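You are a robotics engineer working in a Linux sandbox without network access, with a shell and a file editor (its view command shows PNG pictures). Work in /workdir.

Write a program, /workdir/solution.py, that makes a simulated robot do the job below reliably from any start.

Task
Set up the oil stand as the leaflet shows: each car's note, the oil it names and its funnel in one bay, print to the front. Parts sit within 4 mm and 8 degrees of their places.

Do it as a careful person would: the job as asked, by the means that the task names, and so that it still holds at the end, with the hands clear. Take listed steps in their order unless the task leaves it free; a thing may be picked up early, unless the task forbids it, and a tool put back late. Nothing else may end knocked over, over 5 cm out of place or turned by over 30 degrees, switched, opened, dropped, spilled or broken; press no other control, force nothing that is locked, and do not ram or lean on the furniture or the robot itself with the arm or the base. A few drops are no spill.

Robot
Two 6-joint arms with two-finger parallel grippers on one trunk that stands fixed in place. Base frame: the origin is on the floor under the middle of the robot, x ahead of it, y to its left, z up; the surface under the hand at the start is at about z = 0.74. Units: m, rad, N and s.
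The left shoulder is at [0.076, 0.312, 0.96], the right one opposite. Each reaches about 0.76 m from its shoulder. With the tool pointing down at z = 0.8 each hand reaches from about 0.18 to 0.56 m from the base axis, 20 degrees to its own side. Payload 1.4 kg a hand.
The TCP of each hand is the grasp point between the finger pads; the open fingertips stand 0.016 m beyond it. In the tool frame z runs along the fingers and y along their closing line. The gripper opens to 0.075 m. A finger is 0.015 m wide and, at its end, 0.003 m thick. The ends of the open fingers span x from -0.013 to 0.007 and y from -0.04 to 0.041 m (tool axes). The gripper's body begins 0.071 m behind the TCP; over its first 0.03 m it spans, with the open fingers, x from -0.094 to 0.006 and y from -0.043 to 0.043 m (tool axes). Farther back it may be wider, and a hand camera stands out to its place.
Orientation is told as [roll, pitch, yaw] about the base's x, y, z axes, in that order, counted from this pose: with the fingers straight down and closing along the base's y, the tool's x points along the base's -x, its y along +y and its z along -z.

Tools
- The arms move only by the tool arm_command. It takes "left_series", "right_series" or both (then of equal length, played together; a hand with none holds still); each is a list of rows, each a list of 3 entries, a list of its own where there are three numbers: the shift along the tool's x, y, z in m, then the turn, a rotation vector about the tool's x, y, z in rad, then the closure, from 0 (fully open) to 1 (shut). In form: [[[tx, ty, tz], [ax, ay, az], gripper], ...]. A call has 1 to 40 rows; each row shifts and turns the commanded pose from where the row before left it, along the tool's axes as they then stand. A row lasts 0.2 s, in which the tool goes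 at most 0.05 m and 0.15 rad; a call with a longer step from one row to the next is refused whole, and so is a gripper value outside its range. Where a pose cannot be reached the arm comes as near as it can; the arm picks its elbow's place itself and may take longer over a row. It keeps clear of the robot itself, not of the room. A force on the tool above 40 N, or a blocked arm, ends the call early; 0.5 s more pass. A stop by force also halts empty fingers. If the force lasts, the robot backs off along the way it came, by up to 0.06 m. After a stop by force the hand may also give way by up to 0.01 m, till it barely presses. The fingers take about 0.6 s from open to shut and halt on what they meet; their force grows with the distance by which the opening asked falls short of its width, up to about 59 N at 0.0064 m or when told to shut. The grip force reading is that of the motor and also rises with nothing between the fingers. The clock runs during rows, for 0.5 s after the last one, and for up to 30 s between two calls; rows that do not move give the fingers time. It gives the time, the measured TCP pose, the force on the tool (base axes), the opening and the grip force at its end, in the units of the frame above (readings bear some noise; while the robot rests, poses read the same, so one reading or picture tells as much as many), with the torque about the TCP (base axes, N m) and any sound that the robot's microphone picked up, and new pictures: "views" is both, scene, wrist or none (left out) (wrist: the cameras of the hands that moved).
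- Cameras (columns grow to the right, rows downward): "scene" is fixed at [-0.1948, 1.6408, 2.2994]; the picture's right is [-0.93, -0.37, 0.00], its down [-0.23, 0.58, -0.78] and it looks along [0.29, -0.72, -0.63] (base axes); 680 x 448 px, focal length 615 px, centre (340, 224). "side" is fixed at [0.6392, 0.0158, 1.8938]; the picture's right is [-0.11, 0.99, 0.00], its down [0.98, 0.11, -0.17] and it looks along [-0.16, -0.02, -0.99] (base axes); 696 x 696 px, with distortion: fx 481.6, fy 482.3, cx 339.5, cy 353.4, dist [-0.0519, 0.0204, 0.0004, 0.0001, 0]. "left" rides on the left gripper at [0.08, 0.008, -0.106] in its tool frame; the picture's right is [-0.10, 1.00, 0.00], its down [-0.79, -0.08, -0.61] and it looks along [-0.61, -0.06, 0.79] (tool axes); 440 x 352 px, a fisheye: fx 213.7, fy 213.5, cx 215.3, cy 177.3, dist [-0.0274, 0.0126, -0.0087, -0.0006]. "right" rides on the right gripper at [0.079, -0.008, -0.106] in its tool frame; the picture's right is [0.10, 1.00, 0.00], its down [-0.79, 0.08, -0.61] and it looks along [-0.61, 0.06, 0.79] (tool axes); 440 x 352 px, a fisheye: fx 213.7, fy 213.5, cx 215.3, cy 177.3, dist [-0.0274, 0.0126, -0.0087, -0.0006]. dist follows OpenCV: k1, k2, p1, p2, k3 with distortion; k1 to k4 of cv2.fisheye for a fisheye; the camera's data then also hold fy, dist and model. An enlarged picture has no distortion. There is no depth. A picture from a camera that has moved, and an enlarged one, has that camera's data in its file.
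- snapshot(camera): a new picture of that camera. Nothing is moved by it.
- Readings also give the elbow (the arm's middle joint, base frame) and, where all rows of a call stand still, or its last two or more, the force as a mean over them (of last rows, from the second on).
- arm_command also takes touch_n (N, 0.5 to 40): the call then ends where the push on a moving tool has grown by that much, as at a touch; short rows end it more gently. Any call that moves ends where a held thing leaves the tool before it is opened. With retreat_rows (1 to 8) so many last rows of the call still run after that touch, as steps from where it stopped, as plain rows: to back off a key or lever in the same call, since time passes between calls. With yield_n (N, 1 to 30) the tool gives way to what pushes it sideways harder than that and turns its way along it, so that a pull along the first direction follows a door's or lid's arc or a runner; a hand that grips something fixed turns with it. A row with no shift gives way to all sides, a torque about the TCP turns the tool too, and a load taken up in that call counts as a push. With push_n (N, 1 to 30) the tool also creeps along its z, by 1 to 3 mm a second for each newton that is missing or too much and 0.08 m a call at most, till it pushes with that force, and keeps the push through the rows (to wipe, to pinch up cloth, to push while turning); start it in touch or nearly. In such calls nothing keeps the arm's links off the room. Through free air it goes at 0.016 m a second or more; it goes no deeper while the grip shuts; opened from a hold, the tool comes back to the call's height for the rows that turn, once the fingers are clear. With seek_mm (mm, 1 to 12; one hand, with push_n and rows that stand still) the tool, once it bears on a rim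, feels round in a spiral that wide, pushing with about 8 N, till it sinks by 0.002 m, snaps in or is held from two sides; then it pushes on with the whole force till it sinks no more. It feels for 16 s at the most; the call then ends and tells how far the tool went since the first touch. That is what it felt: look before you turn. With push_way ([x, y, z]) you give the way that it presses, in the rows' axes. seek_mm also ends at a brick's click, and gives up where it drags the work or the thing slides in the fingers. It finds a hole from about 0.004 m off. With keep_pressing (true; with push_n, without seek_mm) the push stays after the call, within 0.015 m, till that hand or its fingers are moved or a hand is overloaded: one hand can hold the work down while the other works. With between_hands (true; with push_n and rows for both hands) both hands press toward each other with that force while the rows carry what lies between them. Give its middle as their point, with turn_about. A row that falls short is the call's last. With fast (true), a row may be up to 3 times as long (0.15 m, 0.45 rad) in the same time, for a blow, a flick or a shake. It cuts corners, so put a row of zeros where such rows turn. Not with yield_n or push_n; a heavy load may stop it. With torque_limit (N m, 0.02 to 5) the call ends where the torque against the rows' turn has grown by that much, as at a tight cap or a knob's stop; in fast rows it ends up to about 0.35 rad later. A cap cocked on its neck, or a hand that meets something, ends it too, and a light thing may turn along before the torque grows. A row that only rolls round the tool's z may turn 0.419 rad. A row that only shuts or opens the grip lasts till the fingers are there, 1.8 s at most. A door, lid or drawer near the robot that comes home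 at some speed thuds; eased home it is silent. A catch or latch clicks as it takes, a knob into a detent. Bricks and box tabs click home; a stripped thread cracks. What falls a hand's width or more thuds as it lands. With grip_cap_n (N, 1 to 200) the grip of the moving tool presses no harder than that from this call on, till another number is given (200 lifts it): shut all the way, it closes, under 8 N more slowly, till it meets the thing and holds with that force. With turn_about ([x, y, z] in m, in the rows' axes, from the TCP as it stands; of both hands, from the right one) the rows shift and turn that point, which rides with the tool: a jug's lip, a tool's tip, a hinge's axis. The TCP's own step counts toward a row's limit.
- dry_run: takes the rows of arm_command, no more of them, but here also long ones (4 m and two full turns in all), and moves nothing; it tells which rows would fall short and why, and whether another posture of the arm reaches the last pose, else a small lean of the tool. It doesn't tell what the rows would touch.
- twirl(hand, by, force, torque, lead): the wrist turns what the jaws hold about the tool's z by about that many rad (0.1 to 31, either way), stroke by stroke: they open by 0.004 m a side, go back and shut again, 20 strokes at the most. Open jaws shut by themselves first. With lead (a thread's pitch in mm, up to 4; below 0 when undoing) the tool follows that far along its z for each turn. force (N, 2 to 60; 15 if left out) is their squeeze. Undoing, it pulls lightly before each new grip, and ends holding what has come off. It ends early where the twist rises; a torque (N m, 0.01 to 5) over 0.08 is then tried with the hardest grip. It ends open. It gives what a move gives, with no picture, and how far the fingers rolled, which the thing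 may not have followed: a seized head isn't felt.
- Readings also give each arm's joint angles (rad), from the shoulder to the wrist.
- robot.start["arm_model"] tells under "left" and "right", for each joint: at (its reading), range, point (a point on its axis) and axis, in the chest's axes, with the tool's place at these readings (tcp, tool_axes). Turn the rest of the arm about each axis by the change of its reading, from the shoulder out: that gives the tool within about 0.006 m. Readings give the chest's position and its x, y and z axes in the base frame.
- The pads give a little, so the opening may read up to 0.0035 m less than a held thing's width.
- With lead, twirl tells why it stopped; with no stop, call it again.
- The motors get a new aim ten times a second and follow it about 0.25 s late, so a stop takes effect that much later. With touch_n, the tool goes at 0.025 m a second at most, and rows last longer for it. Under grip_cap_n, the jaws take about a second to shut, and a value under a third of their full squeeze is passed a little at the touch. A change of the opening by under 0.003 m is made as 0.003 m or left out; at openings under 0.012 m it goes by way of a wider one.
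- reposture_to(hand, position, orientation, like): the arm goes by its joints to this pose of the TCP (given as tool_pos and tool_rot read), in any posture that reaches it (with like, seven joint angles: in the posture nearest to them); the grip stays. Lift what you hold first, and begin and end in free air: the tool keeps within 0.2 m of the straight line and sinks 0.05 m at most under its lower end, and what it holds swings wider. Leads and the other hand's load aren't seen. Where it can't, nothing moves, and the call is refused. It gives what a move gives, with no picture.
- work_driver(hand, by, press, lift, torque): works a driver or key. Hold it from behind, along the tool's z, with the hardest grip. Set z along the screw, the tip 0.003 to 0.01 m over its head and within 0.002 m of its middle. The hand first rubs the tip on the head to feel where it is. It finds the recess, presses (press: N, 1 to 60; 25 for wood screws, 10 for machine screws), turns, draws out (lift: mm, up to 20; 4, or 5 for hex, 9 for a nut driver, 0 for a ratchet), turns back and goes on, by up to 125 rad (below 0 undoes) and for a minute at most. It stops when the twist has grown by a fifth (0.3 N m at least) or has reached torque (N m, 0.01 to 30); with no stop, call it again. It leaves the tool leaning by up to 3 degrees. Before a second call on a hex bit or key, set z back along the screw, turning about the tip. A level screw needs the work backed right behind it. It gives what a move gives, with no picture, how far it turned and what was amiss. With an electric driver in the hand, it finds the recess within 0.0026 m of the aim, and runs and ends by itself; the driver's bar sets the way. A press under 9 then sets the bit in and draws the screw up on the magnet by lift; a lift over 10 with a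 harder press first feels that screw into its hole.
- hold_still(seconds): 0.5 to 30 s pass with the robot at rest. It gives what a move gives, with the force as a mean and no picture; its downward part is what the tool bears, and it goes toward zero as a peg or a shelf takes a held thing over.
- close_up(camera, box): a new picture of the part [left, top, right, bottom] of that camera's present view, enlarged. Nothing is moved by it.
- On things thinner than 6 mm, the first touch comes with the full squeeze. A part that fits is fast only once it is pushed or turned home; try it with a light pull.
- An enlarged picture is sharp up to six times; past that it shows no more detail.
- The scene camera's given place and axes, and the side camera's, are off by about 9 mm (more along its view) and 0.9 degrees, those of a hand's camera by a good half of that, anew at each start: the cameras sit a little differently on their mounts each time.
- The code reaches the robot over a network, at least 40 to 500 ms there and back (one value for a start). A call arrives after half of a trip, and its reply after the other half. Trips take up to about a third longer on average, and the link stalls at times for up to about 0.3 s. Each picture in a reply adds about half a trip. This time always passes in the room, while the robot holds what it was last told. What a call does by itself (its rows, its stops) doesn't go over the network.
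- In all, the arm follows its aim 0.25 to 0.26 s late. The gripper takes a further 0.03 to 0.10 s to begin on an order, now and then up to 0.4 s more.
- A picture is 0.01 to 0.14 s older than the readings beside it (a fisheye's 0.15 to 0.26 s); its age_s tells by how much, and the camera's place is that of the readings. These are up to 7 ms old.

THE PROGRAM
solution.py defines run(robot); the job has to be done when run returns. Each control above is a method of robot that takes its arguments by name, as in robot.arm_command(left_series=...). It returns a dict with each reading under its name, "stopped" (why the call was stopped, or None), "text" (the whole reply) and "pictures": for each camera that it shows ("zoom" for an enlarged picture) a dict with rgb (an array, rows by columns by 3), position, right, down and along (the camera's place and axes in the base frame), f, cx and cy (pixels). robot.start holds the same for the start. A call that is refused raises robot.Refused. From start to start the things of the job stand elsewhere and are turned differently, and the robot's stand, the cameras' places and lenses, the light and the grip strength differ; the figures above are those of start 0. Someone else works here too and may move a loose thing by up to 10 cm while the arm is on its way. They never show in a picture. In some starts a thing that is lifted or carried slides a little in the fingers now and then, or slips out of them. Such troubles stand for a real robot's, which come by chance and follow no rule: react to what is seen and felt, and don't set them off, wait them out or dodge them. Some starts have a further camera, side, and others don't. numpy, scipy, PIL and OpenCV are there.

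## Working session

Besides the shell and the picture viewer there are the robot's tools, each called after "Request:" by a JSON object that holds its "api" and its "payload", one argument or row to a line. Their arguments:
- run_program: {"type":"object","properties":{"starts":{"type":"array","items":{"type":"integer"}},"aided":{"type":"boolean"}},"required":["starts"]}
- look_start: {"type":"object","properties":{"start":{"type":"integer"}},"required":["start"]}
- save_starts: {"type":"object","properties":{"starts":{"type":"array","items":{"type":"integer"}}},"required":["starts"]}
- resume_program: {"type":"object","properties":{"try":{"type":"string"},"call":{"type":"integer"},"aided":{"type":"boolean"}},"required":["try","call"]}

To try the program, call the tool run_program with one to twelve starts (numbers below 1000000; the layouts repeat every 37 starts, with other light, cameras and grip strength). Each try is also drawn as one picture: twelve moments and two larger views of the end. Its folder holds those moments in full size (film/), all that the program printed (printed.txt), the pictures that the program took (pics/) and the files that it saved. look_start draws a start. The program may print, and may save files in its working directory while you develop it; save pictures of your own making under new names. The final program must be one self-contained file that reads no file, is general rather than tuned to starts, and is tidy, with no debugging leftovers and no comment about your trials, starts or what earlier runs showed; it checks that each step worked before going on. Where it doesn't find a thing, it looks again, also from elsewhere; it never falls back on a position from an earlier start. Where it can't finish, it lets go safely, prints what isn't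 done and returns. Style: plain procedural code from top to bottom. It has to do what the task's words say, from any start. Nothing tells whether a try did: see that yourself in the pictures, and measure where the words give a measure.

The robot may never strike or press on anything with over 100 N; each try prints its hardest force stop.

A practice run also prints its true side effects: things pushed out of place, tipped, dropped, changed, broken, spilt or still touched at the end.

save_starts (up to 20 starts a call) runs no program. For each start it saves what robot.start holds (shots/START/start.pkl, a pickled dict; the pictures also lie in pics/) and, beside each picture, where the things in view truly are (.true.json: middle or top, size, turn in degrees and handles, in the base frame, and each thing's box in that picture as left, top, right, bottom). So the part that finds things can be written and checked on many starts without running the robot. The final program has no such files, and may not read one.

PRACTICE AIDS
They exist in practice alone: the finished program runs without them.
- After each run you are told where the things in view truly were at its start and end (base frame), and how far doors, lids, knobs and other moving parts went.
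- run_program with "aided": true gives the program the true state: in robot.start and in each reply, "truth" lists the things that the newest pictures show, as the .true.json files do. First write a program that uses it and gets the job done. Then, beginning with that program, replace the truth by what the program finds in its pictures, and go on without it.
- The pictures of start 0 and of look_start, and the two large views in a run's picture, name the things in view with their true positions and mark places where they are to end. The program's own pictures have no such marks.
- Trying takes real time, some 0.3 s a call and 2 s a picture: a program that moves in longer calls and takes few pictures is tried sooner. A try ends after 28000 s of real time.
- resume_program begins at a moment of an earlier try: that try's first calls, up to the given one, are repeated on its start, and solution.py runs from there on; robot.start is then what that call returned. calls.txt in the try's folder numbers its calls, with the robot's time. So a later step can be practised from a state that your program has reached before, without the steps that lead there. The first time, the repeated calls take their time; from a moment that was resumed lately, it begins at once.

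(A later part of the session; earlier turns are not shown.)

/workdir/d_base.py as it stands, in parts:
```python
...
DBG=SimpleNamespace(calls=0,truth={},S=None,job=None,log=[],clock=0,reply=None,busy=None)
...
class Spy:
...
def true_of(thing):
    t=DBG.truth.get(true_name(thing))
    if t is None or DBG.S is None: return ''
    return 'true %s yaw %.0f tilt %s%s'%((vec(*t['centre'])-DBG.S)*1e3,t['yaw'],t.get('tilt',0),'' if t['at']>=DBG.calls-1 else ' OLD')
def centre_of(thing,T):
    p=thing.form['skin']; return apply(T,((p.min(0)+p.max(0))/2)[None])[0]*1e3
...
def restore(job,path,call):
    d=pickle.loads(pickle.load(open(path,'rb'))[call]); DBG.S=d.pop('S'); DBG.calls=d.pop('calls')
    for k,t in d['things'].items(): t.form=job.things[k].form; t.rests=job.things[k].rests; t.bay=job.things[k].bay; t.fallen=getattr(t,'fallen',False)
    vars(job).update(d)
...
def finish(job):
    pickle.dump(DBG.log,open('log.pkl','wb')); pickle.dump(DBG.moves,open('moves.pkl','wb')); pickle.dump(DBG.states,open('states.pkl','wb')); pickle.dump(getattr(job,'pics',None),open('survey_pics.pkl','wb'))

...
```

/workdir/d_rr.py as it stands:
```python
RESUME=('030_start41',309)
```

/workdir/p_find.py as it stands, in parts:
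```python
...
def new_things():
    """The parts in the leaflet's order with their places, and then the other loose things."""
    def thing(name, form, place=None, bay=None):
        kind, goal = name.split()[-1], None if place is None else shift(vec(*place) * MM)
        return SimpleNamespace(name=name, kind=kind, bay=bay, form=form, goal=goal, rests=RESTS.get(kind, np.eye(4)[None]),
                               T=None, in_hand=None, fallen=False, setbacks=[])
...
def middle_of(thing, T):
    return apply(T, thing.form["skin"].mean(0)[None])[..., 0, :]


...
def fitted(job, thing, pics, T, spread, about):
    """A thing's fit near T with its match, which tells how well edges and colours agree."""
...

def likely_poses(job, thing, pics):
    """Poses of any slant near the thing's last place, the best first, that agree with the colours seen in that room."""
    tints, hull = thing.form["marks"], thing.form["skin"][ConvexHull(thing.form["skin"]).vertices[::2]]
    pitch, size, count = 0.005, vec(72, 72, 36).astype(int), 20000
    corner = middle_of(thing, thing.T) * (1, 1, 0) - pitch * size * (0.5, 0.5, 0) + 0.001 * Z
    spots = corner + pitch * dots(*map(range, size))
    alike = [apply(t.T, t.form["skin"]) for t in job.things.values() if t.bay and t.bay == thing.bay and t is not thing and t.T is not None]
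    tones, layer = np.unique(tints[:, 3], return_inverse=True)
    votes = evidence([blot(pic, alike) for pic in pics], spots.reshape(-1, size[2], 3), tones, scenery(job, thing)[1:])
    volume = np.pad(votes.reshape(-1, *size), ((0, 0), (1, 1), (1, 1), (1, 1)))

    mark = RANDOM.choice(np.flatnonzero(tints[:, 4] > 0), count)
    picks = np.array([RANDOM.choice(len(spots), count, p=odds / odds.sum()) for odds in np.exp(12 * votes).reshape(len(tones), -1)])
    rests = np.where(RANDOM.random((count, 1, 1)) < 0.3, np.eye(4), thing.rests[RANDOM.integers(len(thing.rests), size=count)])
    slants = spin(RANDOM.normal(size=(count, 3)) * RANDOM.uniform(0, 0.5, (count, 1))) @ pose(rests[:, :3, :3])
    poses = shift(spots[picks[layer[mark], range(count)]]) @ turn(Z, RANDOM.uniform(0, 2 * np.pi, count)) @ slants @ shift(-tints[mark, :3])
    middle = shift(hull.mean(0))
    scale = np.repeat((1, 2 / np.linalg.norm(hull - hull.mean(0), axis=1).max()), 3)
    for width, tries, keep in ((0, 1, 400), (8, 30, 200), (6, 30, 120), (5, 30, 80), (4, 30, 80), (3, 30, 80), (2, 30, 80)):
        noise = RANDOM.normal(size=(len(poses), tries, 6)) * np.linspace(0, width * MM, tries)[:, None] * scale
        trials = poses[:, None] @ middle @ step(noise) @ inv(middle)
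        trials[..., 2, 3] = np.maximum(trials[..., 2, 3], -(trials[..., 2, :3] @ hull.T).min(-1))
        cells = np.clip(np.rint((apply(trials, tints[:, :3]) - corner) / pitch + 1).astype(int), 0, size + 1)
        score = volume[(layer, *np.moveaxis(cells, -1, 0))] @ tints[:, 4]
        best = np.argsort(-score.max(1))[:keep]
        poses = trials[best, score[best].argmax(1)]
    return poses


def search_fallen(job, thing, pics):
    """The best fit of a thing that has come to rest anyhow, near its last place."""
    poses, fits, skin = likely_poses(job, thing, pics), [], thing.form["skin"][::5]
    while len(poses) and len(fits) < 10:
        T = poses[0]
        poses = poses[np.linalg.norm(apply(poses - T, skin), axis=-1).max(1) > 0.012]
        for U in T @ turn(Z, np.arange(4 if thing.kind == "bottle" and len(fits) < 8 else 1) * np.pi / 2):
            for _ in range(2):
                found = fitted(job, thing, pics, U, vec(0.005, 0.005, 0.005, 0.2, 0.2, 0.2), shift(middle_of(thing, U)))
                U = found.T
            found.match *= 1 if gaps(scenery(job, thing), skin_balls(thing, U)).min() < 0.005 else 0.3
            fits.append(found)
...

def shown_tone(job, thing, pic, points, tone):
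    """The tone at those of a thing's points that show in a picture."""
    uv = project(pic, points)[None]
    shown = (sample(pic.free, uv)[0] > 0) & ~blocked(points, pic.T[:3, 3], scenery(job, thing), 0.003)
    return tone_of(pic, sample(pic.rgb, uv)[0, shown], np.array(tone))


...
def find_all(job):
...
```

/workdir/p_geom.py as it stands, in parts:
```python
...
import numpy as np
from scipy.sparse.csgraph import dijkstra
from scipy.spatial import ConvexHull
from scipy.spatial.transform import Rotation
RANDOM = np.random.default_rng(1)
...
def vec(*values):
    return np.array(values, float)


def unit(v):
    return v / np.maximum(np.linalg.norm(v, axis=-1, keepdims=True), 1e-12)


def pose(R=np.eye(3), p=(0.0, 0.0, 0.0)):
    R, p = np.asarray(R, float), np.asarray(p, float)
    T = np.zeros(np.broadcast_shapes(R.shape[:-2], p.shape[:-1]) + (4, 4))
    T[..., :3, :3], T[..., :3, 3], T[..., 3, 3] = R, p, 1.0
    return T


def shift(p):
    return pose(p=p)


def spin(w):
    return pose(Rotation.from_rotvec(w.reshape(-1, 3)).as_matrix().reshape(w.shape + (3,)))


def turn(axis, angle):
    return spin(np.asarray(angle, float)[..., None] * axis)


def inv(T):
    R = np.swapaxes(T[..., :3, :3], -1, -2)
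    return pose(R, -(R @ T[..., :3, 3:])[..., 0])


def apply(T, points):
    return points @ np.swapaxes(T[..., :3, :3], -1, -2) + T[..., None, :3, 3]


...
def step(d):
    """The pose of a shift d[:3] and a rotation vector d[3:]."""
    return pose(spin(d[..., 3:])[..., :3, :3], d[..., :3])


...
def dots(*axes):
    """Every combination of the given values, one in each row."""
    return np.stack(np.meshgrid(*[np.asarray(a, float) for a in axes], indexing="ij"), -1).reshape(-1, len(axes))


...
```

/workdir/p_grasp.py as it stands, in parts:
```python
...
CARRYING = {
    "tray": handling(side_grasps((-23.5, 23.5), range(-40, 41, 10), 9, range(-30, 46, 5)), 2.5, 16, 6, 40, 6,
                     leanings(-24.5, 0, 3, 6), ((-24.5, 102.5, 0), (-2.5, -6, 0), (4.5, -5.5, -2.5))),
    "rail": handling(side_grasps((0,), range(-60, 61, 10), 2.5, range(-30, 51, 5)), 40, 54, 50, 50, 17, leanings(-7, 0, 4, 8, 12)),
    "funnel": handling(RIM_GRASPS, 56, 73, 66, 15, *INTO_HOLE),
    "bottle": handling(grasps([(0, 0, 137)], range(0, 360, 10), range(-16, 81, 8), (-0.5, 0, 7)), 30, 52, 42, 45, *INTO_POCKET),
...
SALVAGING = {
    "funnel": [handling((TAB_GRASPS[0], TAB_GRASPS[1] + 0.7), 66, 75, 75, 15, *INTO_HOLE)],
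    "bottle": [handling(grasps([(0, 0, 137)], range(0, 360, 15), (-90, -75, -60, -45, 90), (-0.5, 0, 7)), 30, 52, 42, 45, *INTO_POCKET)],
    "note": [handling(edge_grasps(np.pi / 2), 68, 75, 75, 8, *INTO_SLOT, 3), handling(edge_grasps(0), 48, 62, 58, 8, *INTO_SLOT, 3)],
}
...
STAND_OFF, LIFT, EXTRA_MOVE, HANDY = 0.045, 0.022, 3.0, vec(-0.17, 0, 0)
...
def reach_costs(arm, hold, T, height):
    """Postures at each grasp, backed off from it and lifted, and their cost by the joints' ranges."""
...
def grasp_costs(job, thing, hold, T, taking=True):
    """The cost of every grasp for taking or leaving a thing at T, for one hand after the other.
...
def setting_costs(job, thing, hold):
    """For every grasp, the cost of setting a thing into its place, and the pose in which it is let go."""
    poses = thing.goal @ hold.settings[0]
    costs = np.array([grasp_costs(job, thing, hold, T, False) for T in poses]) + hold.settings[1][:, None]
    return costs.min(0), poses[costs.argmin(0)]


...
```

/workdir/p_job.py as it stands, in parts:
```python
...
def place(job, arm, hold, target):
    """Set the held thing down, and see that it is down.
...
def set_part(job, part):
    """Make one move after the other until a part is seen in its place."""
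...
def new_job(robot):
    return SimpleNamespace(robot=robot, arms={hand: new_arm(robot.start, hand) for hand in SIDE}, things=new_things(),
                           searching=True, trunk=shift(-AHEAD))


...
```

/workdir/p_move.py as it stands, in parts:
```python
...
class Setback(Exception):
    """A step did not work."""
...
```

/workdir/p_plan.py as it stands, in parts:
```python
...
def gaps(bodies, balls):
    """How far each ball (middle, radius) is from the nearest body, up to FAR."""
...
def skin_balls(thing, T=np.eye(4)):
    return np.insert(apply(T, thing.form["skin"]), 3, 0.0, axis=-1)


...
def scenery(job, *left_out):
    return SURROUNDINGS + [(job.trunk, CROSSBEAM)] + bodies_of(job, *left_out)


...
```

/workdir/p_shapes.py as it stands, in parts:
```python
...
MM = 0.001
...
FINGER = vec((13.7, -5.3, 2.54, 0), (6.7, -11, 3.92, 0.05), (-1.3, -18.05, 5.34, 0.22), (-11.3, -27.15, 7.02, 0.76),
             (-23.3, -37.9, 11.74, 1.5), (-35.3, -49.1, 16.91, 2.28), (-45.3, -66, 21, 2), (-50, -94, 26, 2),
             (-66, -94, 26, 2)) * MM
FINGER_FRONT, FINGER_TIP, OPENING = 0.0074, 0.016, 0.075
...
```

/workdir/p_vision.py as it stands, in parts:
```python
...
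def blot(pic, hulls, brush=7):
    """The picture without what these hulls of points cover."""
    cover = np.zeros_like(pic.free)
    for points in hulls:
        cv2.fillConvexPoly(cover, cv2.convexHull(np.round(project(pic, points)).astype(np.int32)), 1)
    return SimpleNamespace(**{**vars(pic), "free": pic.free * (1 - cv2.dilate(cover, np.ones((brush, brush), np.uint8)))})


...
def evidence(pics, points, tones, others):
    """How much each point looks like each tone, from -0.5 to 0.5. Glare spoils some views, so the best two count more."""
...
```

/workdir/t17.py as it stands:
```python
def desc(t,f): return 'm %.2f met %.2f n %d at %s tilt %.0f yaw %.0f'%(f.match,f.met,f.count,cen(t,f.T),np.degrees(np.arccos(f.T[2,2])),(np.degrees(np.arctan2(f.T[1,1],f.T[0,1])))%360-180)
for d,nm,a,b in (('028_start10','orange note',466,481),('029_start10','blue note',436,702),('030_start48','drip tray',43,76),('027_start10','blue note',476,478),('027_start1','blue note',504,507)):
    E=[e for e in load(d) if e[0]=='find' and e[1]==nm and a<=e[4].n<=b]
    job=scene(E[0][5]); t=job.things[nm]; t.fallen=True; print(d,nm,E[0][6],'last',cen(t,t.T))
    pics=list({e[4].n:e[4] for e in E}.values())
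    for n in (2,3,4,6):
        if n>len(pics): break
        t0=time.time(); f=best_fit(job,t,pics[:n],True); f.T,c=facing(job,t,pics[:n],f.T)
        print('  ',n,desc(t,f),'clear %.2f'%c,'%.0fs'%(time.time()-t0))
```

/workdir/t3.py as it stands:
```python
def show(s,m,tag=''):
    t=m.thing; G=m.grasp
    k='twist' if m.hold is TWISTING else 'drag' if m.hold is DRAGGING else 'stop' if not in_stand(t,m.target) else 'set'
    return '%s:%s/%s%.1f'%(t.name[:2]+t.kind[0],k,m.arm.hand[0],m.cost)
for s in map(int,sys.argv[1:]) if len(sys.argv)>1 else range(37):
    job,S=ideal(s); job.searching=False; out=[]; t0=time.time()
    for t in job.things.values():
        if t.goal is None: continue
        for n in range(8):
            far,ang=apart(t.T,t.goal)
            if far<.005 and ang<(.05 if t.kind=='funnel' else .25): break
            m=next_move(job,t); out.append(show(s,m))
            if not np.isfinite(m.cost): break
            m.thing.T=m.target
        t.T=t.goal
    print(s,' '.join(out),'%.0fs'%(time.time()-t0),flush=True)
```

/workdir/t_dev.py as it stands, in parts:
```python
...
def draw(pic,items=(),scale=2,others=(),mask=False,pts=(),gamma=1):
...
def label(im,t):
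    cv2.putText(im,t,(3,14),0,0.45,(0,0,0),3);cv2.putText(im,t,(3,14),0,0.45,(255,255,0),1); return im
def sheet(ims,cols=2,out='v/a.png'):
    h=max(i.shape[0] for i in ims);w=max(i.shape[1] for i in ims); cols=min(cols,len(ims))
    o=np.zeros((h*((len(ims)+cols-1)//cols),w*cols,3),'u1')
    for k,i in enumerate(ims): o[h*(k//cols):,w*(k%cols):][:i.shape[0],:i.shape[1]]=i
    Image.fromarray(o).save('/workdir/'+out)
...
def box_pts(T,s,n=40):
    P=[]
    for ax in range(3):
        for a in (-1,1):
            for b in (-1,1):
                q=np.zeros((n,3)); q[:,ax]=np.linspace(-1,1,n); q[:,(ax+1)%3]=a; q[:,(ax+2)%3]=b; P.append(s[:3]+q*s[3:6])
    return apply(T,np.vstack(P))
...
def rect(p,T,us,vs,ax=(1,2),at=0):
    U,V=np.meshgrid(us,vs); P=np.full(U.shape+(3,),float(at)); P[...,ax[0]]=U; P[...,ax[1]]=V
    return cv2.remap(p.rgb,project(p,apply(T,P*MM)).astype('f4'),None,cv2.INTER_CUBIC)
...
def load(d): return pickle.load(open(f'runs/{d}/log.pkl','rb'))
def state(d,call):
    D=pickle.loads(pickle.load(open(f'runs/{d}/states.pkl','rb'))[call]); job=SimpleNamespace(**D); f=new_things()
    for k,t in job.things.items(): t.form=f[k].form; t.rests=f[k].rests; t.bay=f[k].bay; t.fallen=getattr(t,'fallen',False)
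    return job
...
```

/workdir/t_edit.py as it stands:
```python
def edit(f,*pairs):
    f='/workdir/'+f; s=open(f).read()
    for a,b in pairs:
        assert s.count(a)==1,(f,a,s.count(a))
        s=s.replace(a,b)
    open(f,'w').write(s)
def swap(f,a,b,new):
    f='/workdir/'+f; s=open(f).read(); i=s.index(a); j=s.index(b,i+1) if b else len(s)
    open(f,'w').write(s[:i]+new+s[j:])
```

```bash
cd /workdir && cat > t4e.py <<'EOF'
from t_edit import *
edit('p_geom.py',("from scipy.sparse.csgraph import dijkstra\n","from scipy.ndimage import distance_transform_edt\nfrom scipy.sparse.csgraph import dijkstra\n"))
swap('p_find.py','def likely_poses','def shown_tone','''def likely_poses(job, thing, pics):
    """Poses of any slant near the thing's last place, the best first, that rest on something and agree with the colours seen."""
    tints, hull = thing.form["marks"], thing.form["skin"][ConvexHull(thing.form["skin"]).vertices[::2]]
    pitch, size, count, bodies = 0.005, vec(72, 72, 40).astype(int), 20000, scenery(job, thing)
    corner = middle_of(thing, thing.T) * (1, 1, 0) - pitch * size * (0.5, 0.5, 0) + 0.001 * Z
    spots = corner + pitch * dots(*map(range, size))
    alike = [apply(t.T, t.form["skin"]) for t in job.things.values() if t.bay and t.bay == thing.bay and t is not thing and t.T is not None]
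    tones, layer = np.unique(tints[:, 3], return_inverse=True)
    votes = evidence([blot(pic, alike) for pic in pics], spots.reshape(-1, size[2], 3), tones, bodies[1:])
    filled = gaps(bodies, np.insert(spots, 3, 0, axis=1)).reshape(size) < 0
    ledges = ~filled & np.insert(filled[..., :-1], 0, True, axis=2)
    volume = np.concatenate([votes.reshape(-1, *size), [0.5 * np.exp(-(distance_transform_edt(~ledges) / 3) ** 2)]])
    volume = np.pad(volume, ((0, 0), (1, 1), (1, 1), (1, 1)))

    def lookup(layers, points):
        return volume[(layers, *np.moveaxis(np.clip(np.rint((points - corner) / pitch + 1).astype(int), 0, size + 1), -1, 0))]

    mark = RANDOM.choice(np.flatnonzero(tints[:, 4] > 0), count)
    picks = np.array([RANDOM.choice(len(spots), count, p=odds / odds.sum()) for odds in np.exp(12 * votes).reshape(len(tones), -1)])
    rests = np.where(RANDOM.random((count, 1, 1)) < 0.3, np.eye(4), thing.rests[RANDOM.integers(len(thing.rests), size=count)])
    slants = spin(RANDOM.normal(size=(count, 3)) * RANDOM.uniform(0, 0.5, (count, 1))) @ pose(rests[:, :3, :3])
    poses = shift(spots[picks[layer[mark], range(count)]]) @ turn(Z, RANDOM.uniform(0, 2 * np.pi, count)) @ slants @ shift(-tints[mark, :3])
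    middle = shift(hull.mean(0))
    scale = np.repeat((1, 2 / np.linalg.norm(hull - hull.mean(0), axis=1).max()), 3)
    for width, tries, keep in ((0, 1, 400), (8, 30, 200), (6, 30, 120), (5, 30, 80), (4, 30, 80), (3, 30, 80), (2, 30, 80)):
        noise = RANDOM.normal(size=(len(poses), tries, 6)) * np.linspace(0, width * MM, tries)[:, None] * scale
        trials = poses[:, None] @ middle @ step(noise) @ inv(middle)
        trials[..., 2, 3] = np.maximum(trials[..., 2, 3], -(trials[..., 2, :3] @ hull.T).min(-1))
        score = lookup(layer, apply(trials, tints[:, :3])) @ tints[:, 4] + lookup(-1, apply(trials, hull)).max(-1)
        best = np.argsort(-score.max(1))[:keep]
        poses = trials[best, score[best].argmax(1)]
    return poses


def is_borne(job, thing, T):
    """Whether a thing at T has something close under it."""
    below, above = gaps(scenery(job, thing), skin_balls(thing, shift(vec(-0.005, 0.012)[:, None] * Z) @ T))
    return ((below < 0) & (above > 0)).any()


def search_fallen(job, thing, pics):
    """The best fit of a thing that has come to rest anyhow, near its last place."""
    poses, fits, skin = likely_poses(job, thing, pics), [], thing.form["skin"][::5]
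    while len(poses) and len(fits) < 12:
        T = poses[0]
        poses = poses[np.linalg.norm(apply(poses - T, skin), axis=-1).max(1) > 0.012]
        for U in T @ turn(Z, np.arange(4 if thing.kind == "bottle" and len(fits) < 8 else 1) * np.pi / 2):
            for _ in range(2):
                found = fitted(job, thing, pics, U, vec(0.005, 0.005, 0.005, 0.2, 0.2, 0.2), shift(middle_of(thing, U)))
                U = found.T
            found.match *= 1 if is_borne(job, thing, U) else 0.3
            fits.append(found)
    return max(fits, key=lambda found: found.match * found.count ** 0.3)


''')
EOF
python t4e.py && (timeout 570 ./mk t3.py 2 3 6 7 9 10 12 16 > /tmp/t3a.txt 2>&1 &  timeout 560 ./mk t17.py; wait; cat /tmp/t3a.txt)
```

```text
028_start10 orange note true [-101.5   73.     7. ] yaw -78 tilt 102 last [-64.2  75.3  65. ]
   2 m 0.45 met 0.78 n 184 at [-102.5   73.4    7.5] tilt 103 yaw -78 clear 0.61 10s
   3 m 0.77 met 0.99 n 69 at [-47.4  -9.1  15.7] tilt 89 yaw -90 clear 0.15 9s
   4 m 0.42 met 0.71 n 164 at [-102.4   73.1    7.5] tilt 103 yaw -78 clear 1.07 8s
   6 m 0.30 met 0.57 n 73 at [-94.1  63.6  10.2] tilt 57 yaw -83 clear 3.12 17s
029_start10 blue note true [-70.5 190.   36. ] yaw -92 tilt 17 last [-65.2 158.  117.9]
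   2 m 0.66 met 0.79 n 133 at [-70.4 190.   37.3] tilt 18 yaw -93 clear 0.60 6s
   3 m 0.61 met 0.75 n 276 at [-70.4 190.1  36.6] tilt 17 yaw -93 clear 1.15 8s
   4 m 0.74 met 0.80 n 236 at [-70.4 190.6  36.6] tilt 16 yaw -93 clear 1.43 15s
   6 m 0.52 met 0.52 n 232 at [-74.2 190.6  37.9] tilt 20 yaw -91 clear 2.11 16s
030_start48 drip tray true [-98.5 -14.   15. ] yaw -90 tilt 15 last [-41.1 -17.1  87.1]
   2 m 0.67 met 0.67 n 379 at [-98.8 -14.1  15.7] tilt 14 yaw -90 clear 1.00 11s
   3 m 0.71 met 0.71 n 537 at [-98.7 -14.   15.9] tilt 14 yaw -90 clear 1.00 15s
   4 m 0.71 met 0.71 n 575 at [-98.5 -14.3  15.7] tilt 16 yaw -90 clear 1.00 15s
   6 m 0.68 met 0.68 n 587 at [-98.8 -14.1  15.7] tilt 15 yaw -90 clear 1.00 22s
027_start10 blue note true [-97.5   7.    7. ] yaw -89 tilt 105 last [-63.6  -3.5  31. ]
   2 m 0.92 met 0.92 n 127 at [-97.2   7.1   7.2] tilt 105 yaw -90 clear 1.33 9s
027_start1 blue note true [-107.5  -31.     1. ] yaw -90 tilt 90 last [-62.7  -0.6  67.7]
   2 m 0.99 met 0.99 n 94 at [-107.7  -30.9    1. ] tilt 90 yaw -90 clear 1.30 7s
2 drt:set/l1.6 fur:set/l0.5 blb:stop/r3.9 orf:set/r2.1 orf:twist/r0.3 blf:set/r1.9 blf:twist/r0.4 grf:set/r1.9 grb:set/r1.0 blb:set/r0.4 grb:set/r0.7 orn:set/l0.8 bln:set/l0.8 grn:set/l0.9 86s
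3 drt:set/l0.3 grb:stop/l3.7 fur:drag/l1.1 fur:set/l0.4 orf:set/r2.3 orf:twist/l0.2 blf:set/r1.3 blf:twist/r0.3 grb:stop/r4.3 grf:set/r1.5 grf:twist/l0.3 grb:set/l0.4 blb:set/l0.5 grb:set/l0.4 orn:set/l0.4 bln:set/l1.0 grn:set/l1.0 110s
6 drt:set/l1.8 grb:stop/l3.8 fur:set/l1.8 orf:set/r2.2 orf:twist/l0.7 blf:set/r2.7 blf:twist/r1.0 grf:set/r3.2 grf:twist/r0.5 grb:set/l0.4 blb:stop/l3.7 blb:set/l0.4 grb:set/r0.7 orn:set/l0.5 bln:set/l0.9 grn:set/l1.1 45s
7 drt:set/l0.6 fur:drag/r0.6 fur:set/l0.2 orf:set/r2.1 orf:twist/r0.3 blf:set/r1.4 blf:twist/r0.2 grf:set/r1.7 grb:set/l2.2 blb:set/l0.8 grb:set/r0.5 orn:set/l0.8 bln:set/l0.8 grn:set/l0.9 54s
9 blb:stop/l4.0 drt:set/l1.7 fur:set/l1.7 grb:stop/l4.1 orf:set/r2.2 orf:twist/l0.7 blf:set/r2.7 blf:twist/r1.0 grf:set/r3.2 grf:twist/r0.5 grb:set/l0.4 blb:set/l0.4 grb:set/r0.5 orn:set/l0.5 bln:set/l0.9 grn:set/l1.1 57s
10 drt:set/r1.9 fur:set/r1.6 orf:set/r2.3 orf:twist/r0.4 blf:set/r2.8 blf:twist/r0.7 grf:set/r1.7 grb:set/l0.5 blb:set/l0.5 grb:set/r0.8 orn:set/l0.8 bln:set/l0.8 grn:set/l1.1 30s
12 drt:set/r3.3 fur:set/r2.1 blb:stop/l4.0 orf:set/r2.2 orf:twist/r0.5 blf:set/r2.7 blf:twist/r1.0 grf:set/r1.7 grb:stop/l3.9 grb:set/l0.4 blb:set/l0.4 grb:stop/r4.3 grb:set/r0.4 orn:set/l0.8 bln:set/l0.8 grn:set/l1.1 50s
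16 drt:set/l0.3 fur:drag/r0.7 fur:set/l0.3 orf:set/r2.2 orf:twist/l0.2 blb:stop/l3.9 blf:set/r1.3 blf:twist/r0.3 grf:set/r1.5 grf:twist/l0.3 grb:set/l0.4 blb:set/l0.4 grb:set/r0.7 orn:set/l0.4 bln:set/l1.0 grn:set/l1.0 80s
```

```bash
cd /workdir && cat > t4e.py <<'EOF'
from t_edit import *
swap('p_find.py','def is_borne','def search_fallen','''def can_rest(job, thing, T):
    """Whether a thing at T has something close under it, and is for the most part not inside of anything."""
    below, here, above = gaps(scenery(job, thing), skin_balls(thing, shift(vec(-0.005, 0, 0.012)[:, None] * Z) @ T))
    return ((below < 0) & (above > 0)).any() and (here < -0.002).mean() < 0.35


''')
edit('p_find.py',("1 if is_borne(job, thing, U) else 0.3","1 if can_rest(job, thing, U) else 0.3"))
EOF
python t4e.py
cat > d_drop.py <<'EOF'

_send2=send
def send(job,arm,poses,**o):
    t=arm.held
    if t is None or not DROP.get(t.name) or len(poses)<3: return _send2(job,arm,poses,**o)
    k=DROP[t.name][0]
    if k>=len(poses):
        DROP[t.name][0]-=len(poses); return _send2(job,arm,poses,**o)
    DROP[t.name].pop(0)
    if k>0: _send2(job,arm,poses[:k])
    arm.closure=float(np.clip(1-(arm.width+0.007)/OPENING,0,1))
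    _send2(job,arm,list(poses[k:k+1])+[poses[k]]*2)
    arm.closure=1.0; _send2(job,arm,[arm.aim]*3)
    print('   STOP forced drop call',DBG.calls,t.name,'from',centre_of(t,t.T),'width %.1f'%(arm.width*1e3))
    raise Setback('the held thing left the tool')
def run(robot):
    if RESUME:
        job=DBG.job=SimpleNamespace(robot=Spy(robot),things=new_things())
        restore(job,'/workdir/runs/%s/states.pkl'%RESUME[0],RESUME[1])
    else:
        job=DBG.job=new_job(Spy(robot)); find_all(job)
    for t in job.things.values():
        if t.goal is None or t.kind not in KINDS: continue
        try: set_part(job,t); print('DONE',t.name,DBG.calls,'cpu %.0f'%time.process_time(),true_of(t))
        except Exception: traceback.print_exc(file=sys.stdout)
        finish(job)
    print('CPU %.0f CLOCK %.0f'%(time.process_time(),DBG.clock))
EOF
cat > drop <<'EOF'
#!/bin/bash
# drop RUN CALL KINDS DROPS
echo "RESUME=('$1',$2); KINDS='$3'; DROP=$4" > /workdir/d_rr.py; /workdir/mk sol d_base.py d_rr.py d_drop.py
EOF
chmod +x drop; ./drop 030_start41 309 note "{'orange note':[22],'blue note':[30],'green note':[40]}"; python - <<'EOF'
import pickle
M=pickle.load(open('/workdir/runs/030_start41/moves.pkl','rb'))
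last=None
for c,h,q,q0,q1,held,sag in M:
    if held!=last: print(); print(c,held,end=': ')
    last=held
    if held: print(len(q),end=' ')
EOF
```

```text
38 drip tray: 5 27 1 14 6 1 6 35 1 
47 None: 
58 funnel rail: 5 32 1 6 6 6 6 1 6 5 6 6 6 3 1 
73 None: 
85 orange funnel: 4 56 1 6 7 7 7 1 8 8 5 13 1 
99 None: 
118 orange funnel: 36 1 3 3 
122 None: 
134 blue funnel: 4 60 1 5 6 6 1 6 6 6 6 7 15 1 
149 None: 
163 blue funnel: 19 1 2 3 
167 None: 
179 green bottle: 6 44 1 5 6 1 6 3 1 
189 None: 
199 green funnel: 5 72 1 
203 None: 
205 green funnel: 8 1 
207 None: 
208 green funnel: 11 7 13 1 
212 None: 
226 green funnel: 4 1 2 2 
230 None: 
243 grey bottle: 5 45 1 6 6 6 6 1 6 6 6 5 3 1 
258 None: 
271 blue bottle: 6 45 1 6 5 6 6 1 6 6 3 1 
284 None: 
297 green bottle: 5 20 1 5 1 6 5 3 1 
306 None: 
318 orange note: 5 15 1 
321 None: 
323 orange note: 10 6 1 
326 None: 
327 orange note: 6 4 17 1 
331 None: 
344 blue note: 5 23 1 
347 None: 
349 blue note: 10 7 6 6 1 
354 None: 
355 blue note: 6 6 6 6 4 33 17 1 
363 None: 
376 green note: 5 30 1 
379 None: 
381 green note: 11 1 
383 None: 
384 green note: 6 6 4 20 1 
389 None: 
422 orange funnel: 5 1 
424 None: 
426 orange funnel: 3 3 
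428 None: 
```

```bash
cd /workdir && ./drop 030_start41 309 note "{'orange note':[13],'blue note':[20],'green note':[29]}"
```

```text
(no output)
```

Request:
{"api": "resume_program", "payload": {
  "try": "030_start41",
  "call": 309,
  "aided": true
}}

```text
start 41: the program ran to its end; ended at 1095 s after 66 calls; force stops 0; side effects: none; picture: runs/032_start41/film.png
truly, at the start (base frame, m): drip tray middle [0.339, -0.018, 0.749], turned -82.0 degrees; funnel rail middle [0.236, 0.02, 0.746], turned 91.0 degrees; orange oil note middle [0.46, 0.215, 0.768], turned -90.0 degrees; small grey oil bottle middle [0.338, 0.228, 0.813], turned 37.0 degrees; small orange funnel middle [0.495, -0.232, 0.76], turned 33.0 degrees; blue oil note middle [0.418, 0.215, 0.768], turned -90.0 degrees; small blue oil bottle middle [0.59, 0.258, 0.813], turned -149.0 degrees; small blue funnel middle [0.58, -0.232, 0.76], turned 33.0 degrees; green oil note middle [0.502, 0.215, 0.768], turned -90.0 degrees; small green oil bottle middle [0.606, -0.031, 0.813], turned -152.0 degrees; small green funnel middle [0.4, -0.232, 0.76], turned 147.0 degrees; spray bottle middle [0.559, 0.57, 1.083], turned -70.0 degrees; spray bottle trigger middle [0.546, 0.604, 1.173], turned to -0.0 degrees (shut 0.0, open 20.0); measuring glass middle [0.27, -0.378, 0.782], turned -90.0 degrees; measuring glass middle [0.335, -0.378, 0.782], turned -90.0 degrees; orange flow cup middle [0.409, -0.378, 0.771], turned -90.0 degrees
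truly, at the end (base frame, m): drip tray middle [0.536, 0.001, 0.759], turned -90.0 degrees; funnel rail middle [0.535, 0.0, 0.854], turned 90.0 degrees; orange oil note middle [0.446, 0.283, 0.741], turned 180.0 degrees; small grey oil bottle middle [0.476, 0.077, 0.823], turned -90.0 degrees; small orange funnel middle [0.535, 0.073, 0.845], turned -85.0 degrees; blue oil note middle [0.379, 0.011, 0.747], turned -67.0 degrees; small blue oil bottle middle [0.475, 0.001, 0.823], turned -91.0 degrees; small blue funnel middle [0.535, -0.005, 0.845], turned -88.0 degrees; green oil note middle [0.37, -0.078, 0.741], turned -95.0 degrees; small green oil bottle middle [0.475, -0.078, 0.823], turned -91.0 degrees; small green funnel middle [0.535, -0.083, 0.845], turned -88.0 degrees; measuring glass middle [0.27, -0.446, 0.782], turned -90.0 degrees; measuring glass middle [0.27, -0.378, 0.782], turned -90.0 degrees; measuring glass middle [0.335, -0.446, 0.782], turned -90.0 degrees; measuring glass middle [0.335, -0.378, 0.782], turned -90.0 degrees; dial thermometer middle [0.337, -0.659, 0.791], turned -90.0 degrees
truly, parts that move: spray bottle trigger turns from 0 (shut) to 20 (open) degrees: -0 at the start, -0 to -0 on the way, -0 at the end
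[-66.3 216.1  28. ] r [0. 0. 0.] true [-66.5 214.   28. ] yaw -90 tilt 3
339   958 gripped   blue note     miss [-0.9 -1.9 -0.4] [-0.4  0.2  0.1] w 1.3 F [0.6 0.7 0.5] g 32
   STOP forced drop call 343 blue note from [-60.1  10.8  80.4] width 0.0
SETBACK the held thing left the tool
348   973 find      blue note     m 0.05/0.31/71 at [-66.7  11.4  80.4] r [-0.3 -5.8 -6.3] true [-106.5   11.     7. ] yaw -67 tilt 99
351   987 find      blue note     m 0.88/0.88/183 at [-106.8   11.2    6.8] r [-102.6  -24.4 -125.9] true [-106.5   11.     7. ] yaw -67 tilt 99
354  1005 find      blue note     m 0.83/0.83/276 at [-106.5   11.3    6.9] r [ 18.1 -99.4  20.1] true [-106.5   11.     7. ] yaw -67 tilt 99
PLAN call 354 blue note set w2 cost inf left yaw -90 lean -30 y -1 to [-60.5   0.   10.4   0.   -6.5   0. ]
Traceback (most recent call last):
  File "solution.py", line 1974, in run
    try: set_part(job,t); print('DONE',t.name,DBG.calls,'cpu %.0f'%time.process_time(),true_of(t))
         ~~~~~~~~^^^^^^^
  File "solution.py", line 1845, in set_part
    raise Setback(f"the {part.name} could not be set")
<run_path>.Setback: the blue note could not be set
PLAN call 354 green note set w2 cost 0.9 left yaw -90 lean 20 y 9 to [-60.5 -78.   10.4   0.   -6.5   0. ]
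357  1042 pre-grasp green note    m 0.89/0.89/49 at [ 16. 215.  28.] r [0.  0.  0.4] true [ 16.5 215.   28. ] yaw -90 tilt 0
360  1048 gripped   green note    miss [-0.1  0.3 -1.5] [0.1 0.1 0.1] w 1.3 F [-1.1  0.4  0.3] g 32
   STOP forced drop call 364 green note from [-70.7 -55.   91.9] width 0.0
SETBACK the held thing left the tool
369  1064 find      green note    m 0.29/0.47/91 at [-85.3 -41.8  75.8] r [ 8.7  1.  -5.3] true [-115.5  -78.     1. ] yaw -95 tilt 90
372  1078 find      green note    m 0.94/0.94/248 at [-115.4  -78.6    1. ] r [ 3.4 89.7 -4. ] true [-115.5  -78.     1. ] yaw -95 tilt 90
375  1095 find      green note    m 0.94/0.94/370 at [-115.4  -78.6    1. ] r [ 3.5 90.1 -4. ] true [-115.5  -78.     1. ] yaw -95 tilt 90
PLAN call 375 green note set w2 cost inf left yaw -90 lean -30 y -1 to [-60.5 -78.   10.4   0.   -6.5   0. ]
Traceback (most recent call last):
  File "solution.py", line 1974, in run
    try: set_part(job,t); print('DONE',t.name,DBG.calls,'cpu %.0f'%time.process_time(),true_of(t))
         ~~~~~~~~^^^^^^^
  File "solution.py", line 1845, in set_part
    raise Setback(f"the {part.name} could not be set")
<run_path>.Setback: the green note could not be set
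CPU 144 CLOCK 1095
```

```bash
cd /workdir; ./pr 032_start41 | head -20; cat > t4.py <<'EOF'
import pickle
calls=sorted(pickle.load(open('runs/032_start41/states.pkl','rb'))); print(calls)
job=state('032_start41',375)
for nm in ('orange note','blue note','green note'):
    t=job.things[nm]; print(nm,cen(t,t.T),t.T[:3,:3].round(2).tolist(),t.fallen)
    for hold in [CARRYING['note'],*SALVAGING['note']]:
        here=grasp_costs(job,t,hold,t.T); there=setting_costs(job,t,hold)[0]
        r=[reach_costs(a,hold,t.T,LIFT)[1] for a in job.arms.values()]
        print('  w',hold.width,'reach',[np.isfinite(x).sum() for x in r],'here',np.isfinite(here).sum(),here.min(),'there',np.isfinite(there).sum(),there.min(),'both',(here+there).min())
        n=len(hold.grasps)
        for nme,c in (('here',here),('there',there)):
            ks=np.flatnonzero(np.isfinite(c)); print('      ',nme,sorted({(int(k//n),int(k%n//(n//2)) ,int(k%(n//2)//19%2), int(k%19*5-45)) for k in ks}) if hold.width>0.01 else '')
EOF
./mk t4.py
```

```text
PLAN call 309 orange note set w2 cost 0.8 left yaw -90 lean 30 y 9 to [-60.5 78 10.4 0 -6.5 0.]
313 840 pre-grasp orange note m 0.69/0.69/44 at [-25.7 217 28.] r [0 0 -0.2] true [-25.5 215 28.] yaw -90 tilt 0
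316 846 gripped orange note miss [0.1 -0.2 -1.3] [-0.1 -0.1 0.2] w 1.3 F [0.3 -0.5 -0.4] g 31
 STOP forced drop call 320 orange note from [-49.5 183.2 111.] width 0.0
SETBACK the held thing left the tool
325 860 find orange note m 0.04/0.43/74 at [-50.3 184.5 109.] r [6.5 -5.1 -1.4] true [-39.5 283 1.] yaw 180 tilt 90
327 866 find orange note m 0.65/0.67/149 at [-40.3 282.5 2.] r [69.8 69.5 -68.1] true [-39.5 283 1.] yaw 180 tilt 90
329 878 find orange note m 0.83/0.83/198 at [-40.2 283.8 2.1] r [67.4 -67.9 70.2] true [-39.5 283 1.] yaw 180 tilt 90
331 896 find orange note m 0.74/0.74/241 at [-40.5 284.1 2.6] r [70.1 -69.4 69.2] true [-39.5 283 1.] yaw 180 tilt 90
333 916 find orange note m 0.74/0.74/277 at [-40.2 283.5 1.8] r [70 -69.8 68.6] true [-39.5 283 1.] yaw 180 tilt 90
PLAN call 333 orange note set w2 cost inf left yaw -90 lean -30 y -1 to [-60.5 78 10.4 0 -6.5 0.]
<run_path>.Setback: the orange note could not be set
PLAN call 333 blue note set w2 cost 0.8 left yaw -90 lean 30 y 9 to [-60.5 0 10.4 0 -6.5 0.]
336 953 pre-grasp blue note m 0.69/0.75/44 at [-66.3 216.1 28.] r [0 0 0.] true [-66.5 214 28.] yaw -90 tilt 3
339 958 gripped blue note miss [-0.9 -1.9 -0.4] [-0.4 0.2 0.1] w 1.3 F [0.6 0.7 0.5] g 32
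 STOP forced drop call 343 blue note from [-60.1 10.8 80.4] width 0.0
SETBACK the held thing left the tool
348 973 find blue note m 0.05/0.31/71 at [-66.7 11.4 80.4] r [-0.3 -5.8 -6.3] true [-106.5 11 7.] yaw -67 tilt 99
351 987 find blue note m 0.88/0.88/183 at [-106.8 11.2 6.8] r [-102.6 -24.4 -125.9] true [-106.5 11 7.] yaw -67 tilt 99
354 1005 find blue note m 0.83/0.83/276 at [-106.5 11.3 6.9] r [18.1 -99.4 20.1] true [-106.5 11 7.] yaw -67 tilt 99
[309, 333, 354, 375]
orange note [-40.2 283.5   1.8] [[0.0, 1.0, 0.0], [-0.02, -0.0, 1.0], [1.0, -0.0, 0.02]] True
  w 0.002 reach [np.int64(0), np.int64(0)] here 0 inf there 79 0.09611514135072906 both inf
       here 
       there 
  w 0.068 reach [np.int64(95), np.int64(0)] here 41 0.4600579041909685 there 12 0.03610477720454559 both inf
       here [(0, 1, 0, -25), (0, 1, 0, -20), (0, 1, 0, -15), (0, 1, 0, -10), (0, 1, 0, -5), (0, 1, 0, 0), (0, 1, 0, 5), (0, 1, 0, 10), (0, 1, 0, 15), (0, 1, 1, -15), (0, 1, 1, -10), (0, 1, 1, -5), (0, 1, 1, 0), (0, 1, 1, 5), (0, 1, 1, 10), (0, 1, 1, 15), (0, 1, 1, 20), (0, 1, 1, 25), (0, 1, 1, 30)]
       there [(0, 0, 1, -45), (0, 0, 1, -40), (0, 0, 1, -35), (1, 0, 1, -45), (1, 0, 1, -40), (1, 0, 1, -35)]
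  w 0.048 reach [np.int64(40), np.int64(0)] here 0 inf there 0 inf both inf
       here []
       there []
blue note [-106.6   11.2    7.2] [[-0.19, -0.4, -0.9], [-0.02, 0.92, -0.4], [0.98, -0.06, -0.18]] True
  w 0.002 reach [np.int64(0), np.int64(0)] here 0 inf there 65 0.5406765546004574 both inf
       here 
       there 
  w 0.068 reach [np.int64(78), np.int64(34)] here 49 0.1608313220308416 there 12 0.034326596895566275 both inf
       here [(0, 1, 0, 10), (0, 1, 0, 15), (0, 1, 0, 20), (0, 1, 0, 25), (0, 1, 0, 30), (0, 1, 0, 35), (0, 1, 0, 40), (0, 1, 1, -25), (0, 1, 1, -20), (0, 1, 1, -15), (0, 1, 1, -10), (0, 1, 1, -5), (0, 1, 1, 0), (0, 1, 1, 5), (1, 1, 0, 10), (1, 1, 0, 15), (1, 1, 0, 20), (1, 1, 0, 25), (1, 1, 0, 30), (1, 1, 0, 35), (1, 1, 0, 40)]
       there [(0, 0, 1, -45), (0, 0, 1, -40), (0, 0, 1, -35), (1, 0, 1, -45), (1, 0, 1, -40), (1, 0, 1, -35)]
  w 0.048 reach [np.int64(40), np.int64(77)] here 86 0.19385098341322068 there 0 inf both inf
       here [(0, 1, 1, -10), (0, 1, 1, -5), (0, 1, 1, 0), (0, 1, 1, 5), (0, 1, 1, 10), (0, 1, 1, 15), (0, 1, 1, 20), (0, 1, 1, 25), (0, 1, 1, 30), (0, 1, 1, 35), (0, 1, 1, 40), (0, 1, 1, 45), (1, 1, 0, -30), (1, 1, 0, -25), (1, 1, 0, -20), (1, 1, 0, -15), (1, 1, 0, -10), (1, 1, 0, -5), (1, 1, 0, 0), (1, 1, 0, 5), (1, 1, 0, 10), (1, 1, 0, 15), (1, 1, 0, 20), (1, 1, 0, 25), (1, 1, 0, 30), (1, 1, 0, 35), (1, 1, 0, 40), (1, 1, 0, 45), (1, 1, 1, -10), (1, 1, 1, -5), (1, 1, 1, 0), (1, 1, 1, 5), (1, 1, 1, 10)]
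       there []
green note [-115.4  -78.5    1.3] [[-0.0, 0.08, 1.0], [-0.01, 1.0, -0.08], [-1.0, -0.01, -0.0]] True
  w 0.002 reach [np.int64(0), np.int64(0)] here 0 inf there 80 0.0960343955282431 both inf
       here 
       there 
  w 0.068 reach [np.int64(31), np.int64(43)] here 34 0.35120708148055113 there 12 0.03600061987347578 both inf
       here [(0, 0, 1, 5), (0, 0, 1, 10), (0, 0, 1, 15), (0, 0, 1, 20), (0, 0, 1, 25), (0, 0, 1, 30), (0, 0, 1, 35), (0, 0, 1, 40), (0, 0, 1, 45), (1, 0, 1, 5), (1, 0, 1, 10), (1, 0, 1, 15), (1, 0, 1, 20), (1, 0, 1, 25), (1, 0, 1, 30), (1, 0, 1, 35), (1, 0, 1, 40), (1, 0, 1, 45)]
       there [(0, 0, 1, -45), (0, 0, 1, -40), (0, 0, 1, -35), (1, 0, 1, -45), (1, 0, 1, -40), (1, 0, 1, -35)]
  w 0.048 reach [np.int64(31), np.int64(48)] here 33 0.8545427128331876 there 0 inf both inf
       here [(0, 0, 0, 0), (0, 0, 0, 5), (0, 0, 0, 10), (0, 0, 0, 15), (0, 0, 0, 20), (0, 0, 0, 25), (1, 0, 0, -35), (1, 0, 0, -30), (1, 0, 0, -25), (1, 0, 1, 0), (1, 0, 1, 5), (1, 0, 1, 10), (1, 0, 1, 15), (1, 0, 1, 20), (1, 0, 1, 25), (1, 0, 1, 30), (1, 0, 1, 35), (1, 0, 1, 40), (1, 0, 1, 45)]
       there []
```

```bash
cd /workdir && cat > t4.py <<'EOF'
ims=[]
for d in ('030_start41','030_start42','027_start1'):
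    L=load(d); last=None
    for i,e in enumerate(L):
        if e[0]=='watched' and L[i-1][0]=='in hand' and e[4].hand!=L[i-1][4].hand:
            pic,tool=e[4],L[i-1][4].tool
            eye=apply(inv(tool),pic.T[:3,3][None])[0]; w=unit(eye-vec(-.04,0,-.04))
            if abs(w[1])>0.55 and (last is None or np.linalg.norm(eye-last)>0.03):
                last=eye
                P=np.vstack([np.linspace([b,s*(.001+t),z],[b2,s*(.001+t2),z2],8) for s in (np.sign(w[1]),) for (z,b,t,_),(z2,b2,t2,_) in zip(FINGER,FINGER[1:])])
                Q=box_pts(np.eye(4),vec(-.044,0,-.086,.05,.043,.015),14)
                ims.append((abs(w[1]),label(draw(pic,pts=[(apply(tool,P),(255,0,0)),(apply(tool,Q),(0,255,255))],scale=2,gamma=.6),f'{d} {pic.n} {eye.round(2)}')))
print(len(ims)); sheet([i for _,i in sorted(ims,key=lambda x:-x[0])[:4]],2)
EOF
./mk t4.py
```

```text
22
```

View /workdir/v/a.png

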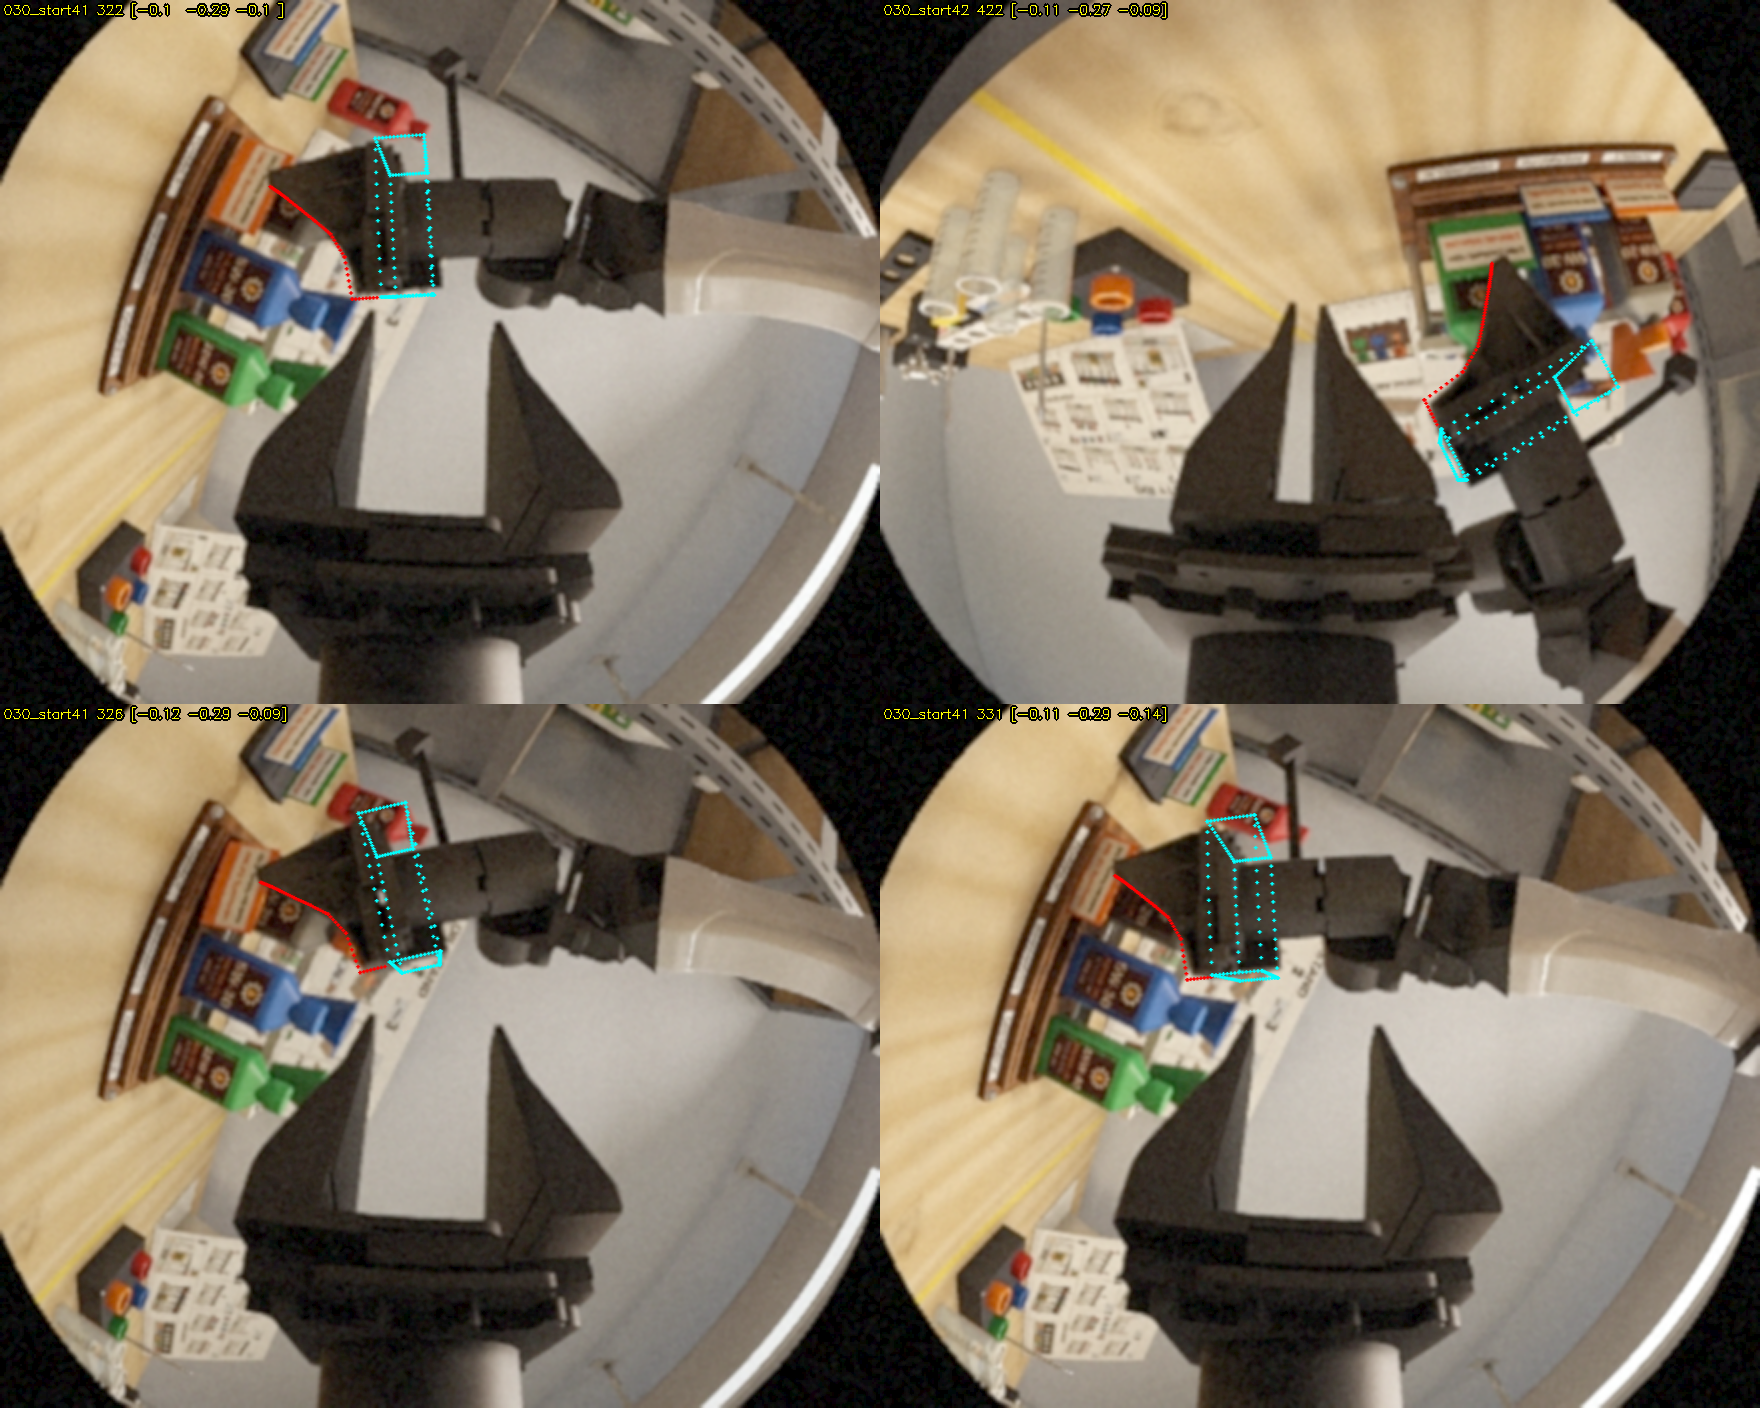

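```bash
cd /workdir && cat > t4.py <<'EOF'
ims=[]
for d,ns in (('030_start41',(322,326,331)),('030_start42',(422,))):
    L=load(d)
    for i,e in enumerate(L):
        if e[0]=='watched' and e[4].n in ns:
            pic,tool=e[4],L[i-1][4].tool
            for at in (-22,20):
                us=np.arange(-110,25,.3); vs=np.arange(-115,25,.3)
                im=rect(pic,tool,us,vs,(0,2),at); im=((im/255.)**.5*255).astype('u1')
                for u in range(-100,21,20): cv2.line(im,(int((u+110)/.3),0),(int((u+110)/.3),999),(0,255,255),1); cv2.putText(im,str(u),(int((u+110)/.3),30),0,.4,(255,255,0))
                for v in range(-100,21,20): cv2.line(im,(0,int((v+115)/.3)),(999,int((v+115)/.3)),(0,255,255),1); cv2.putText(im,str(v),(0,int((v+115)/.3)),0,.4,(255,255,0))
                cv2.polylines(im,[((FINGER[:,[1,0]]*1e3+(110,115))/.3).astype('i4')],False,(255,0,0))
                ims.append(label(im,f'{pic.n} y={at}'))
sheet(ims,4)
EOF
./mk t4.py
```

```text
(no output)
```

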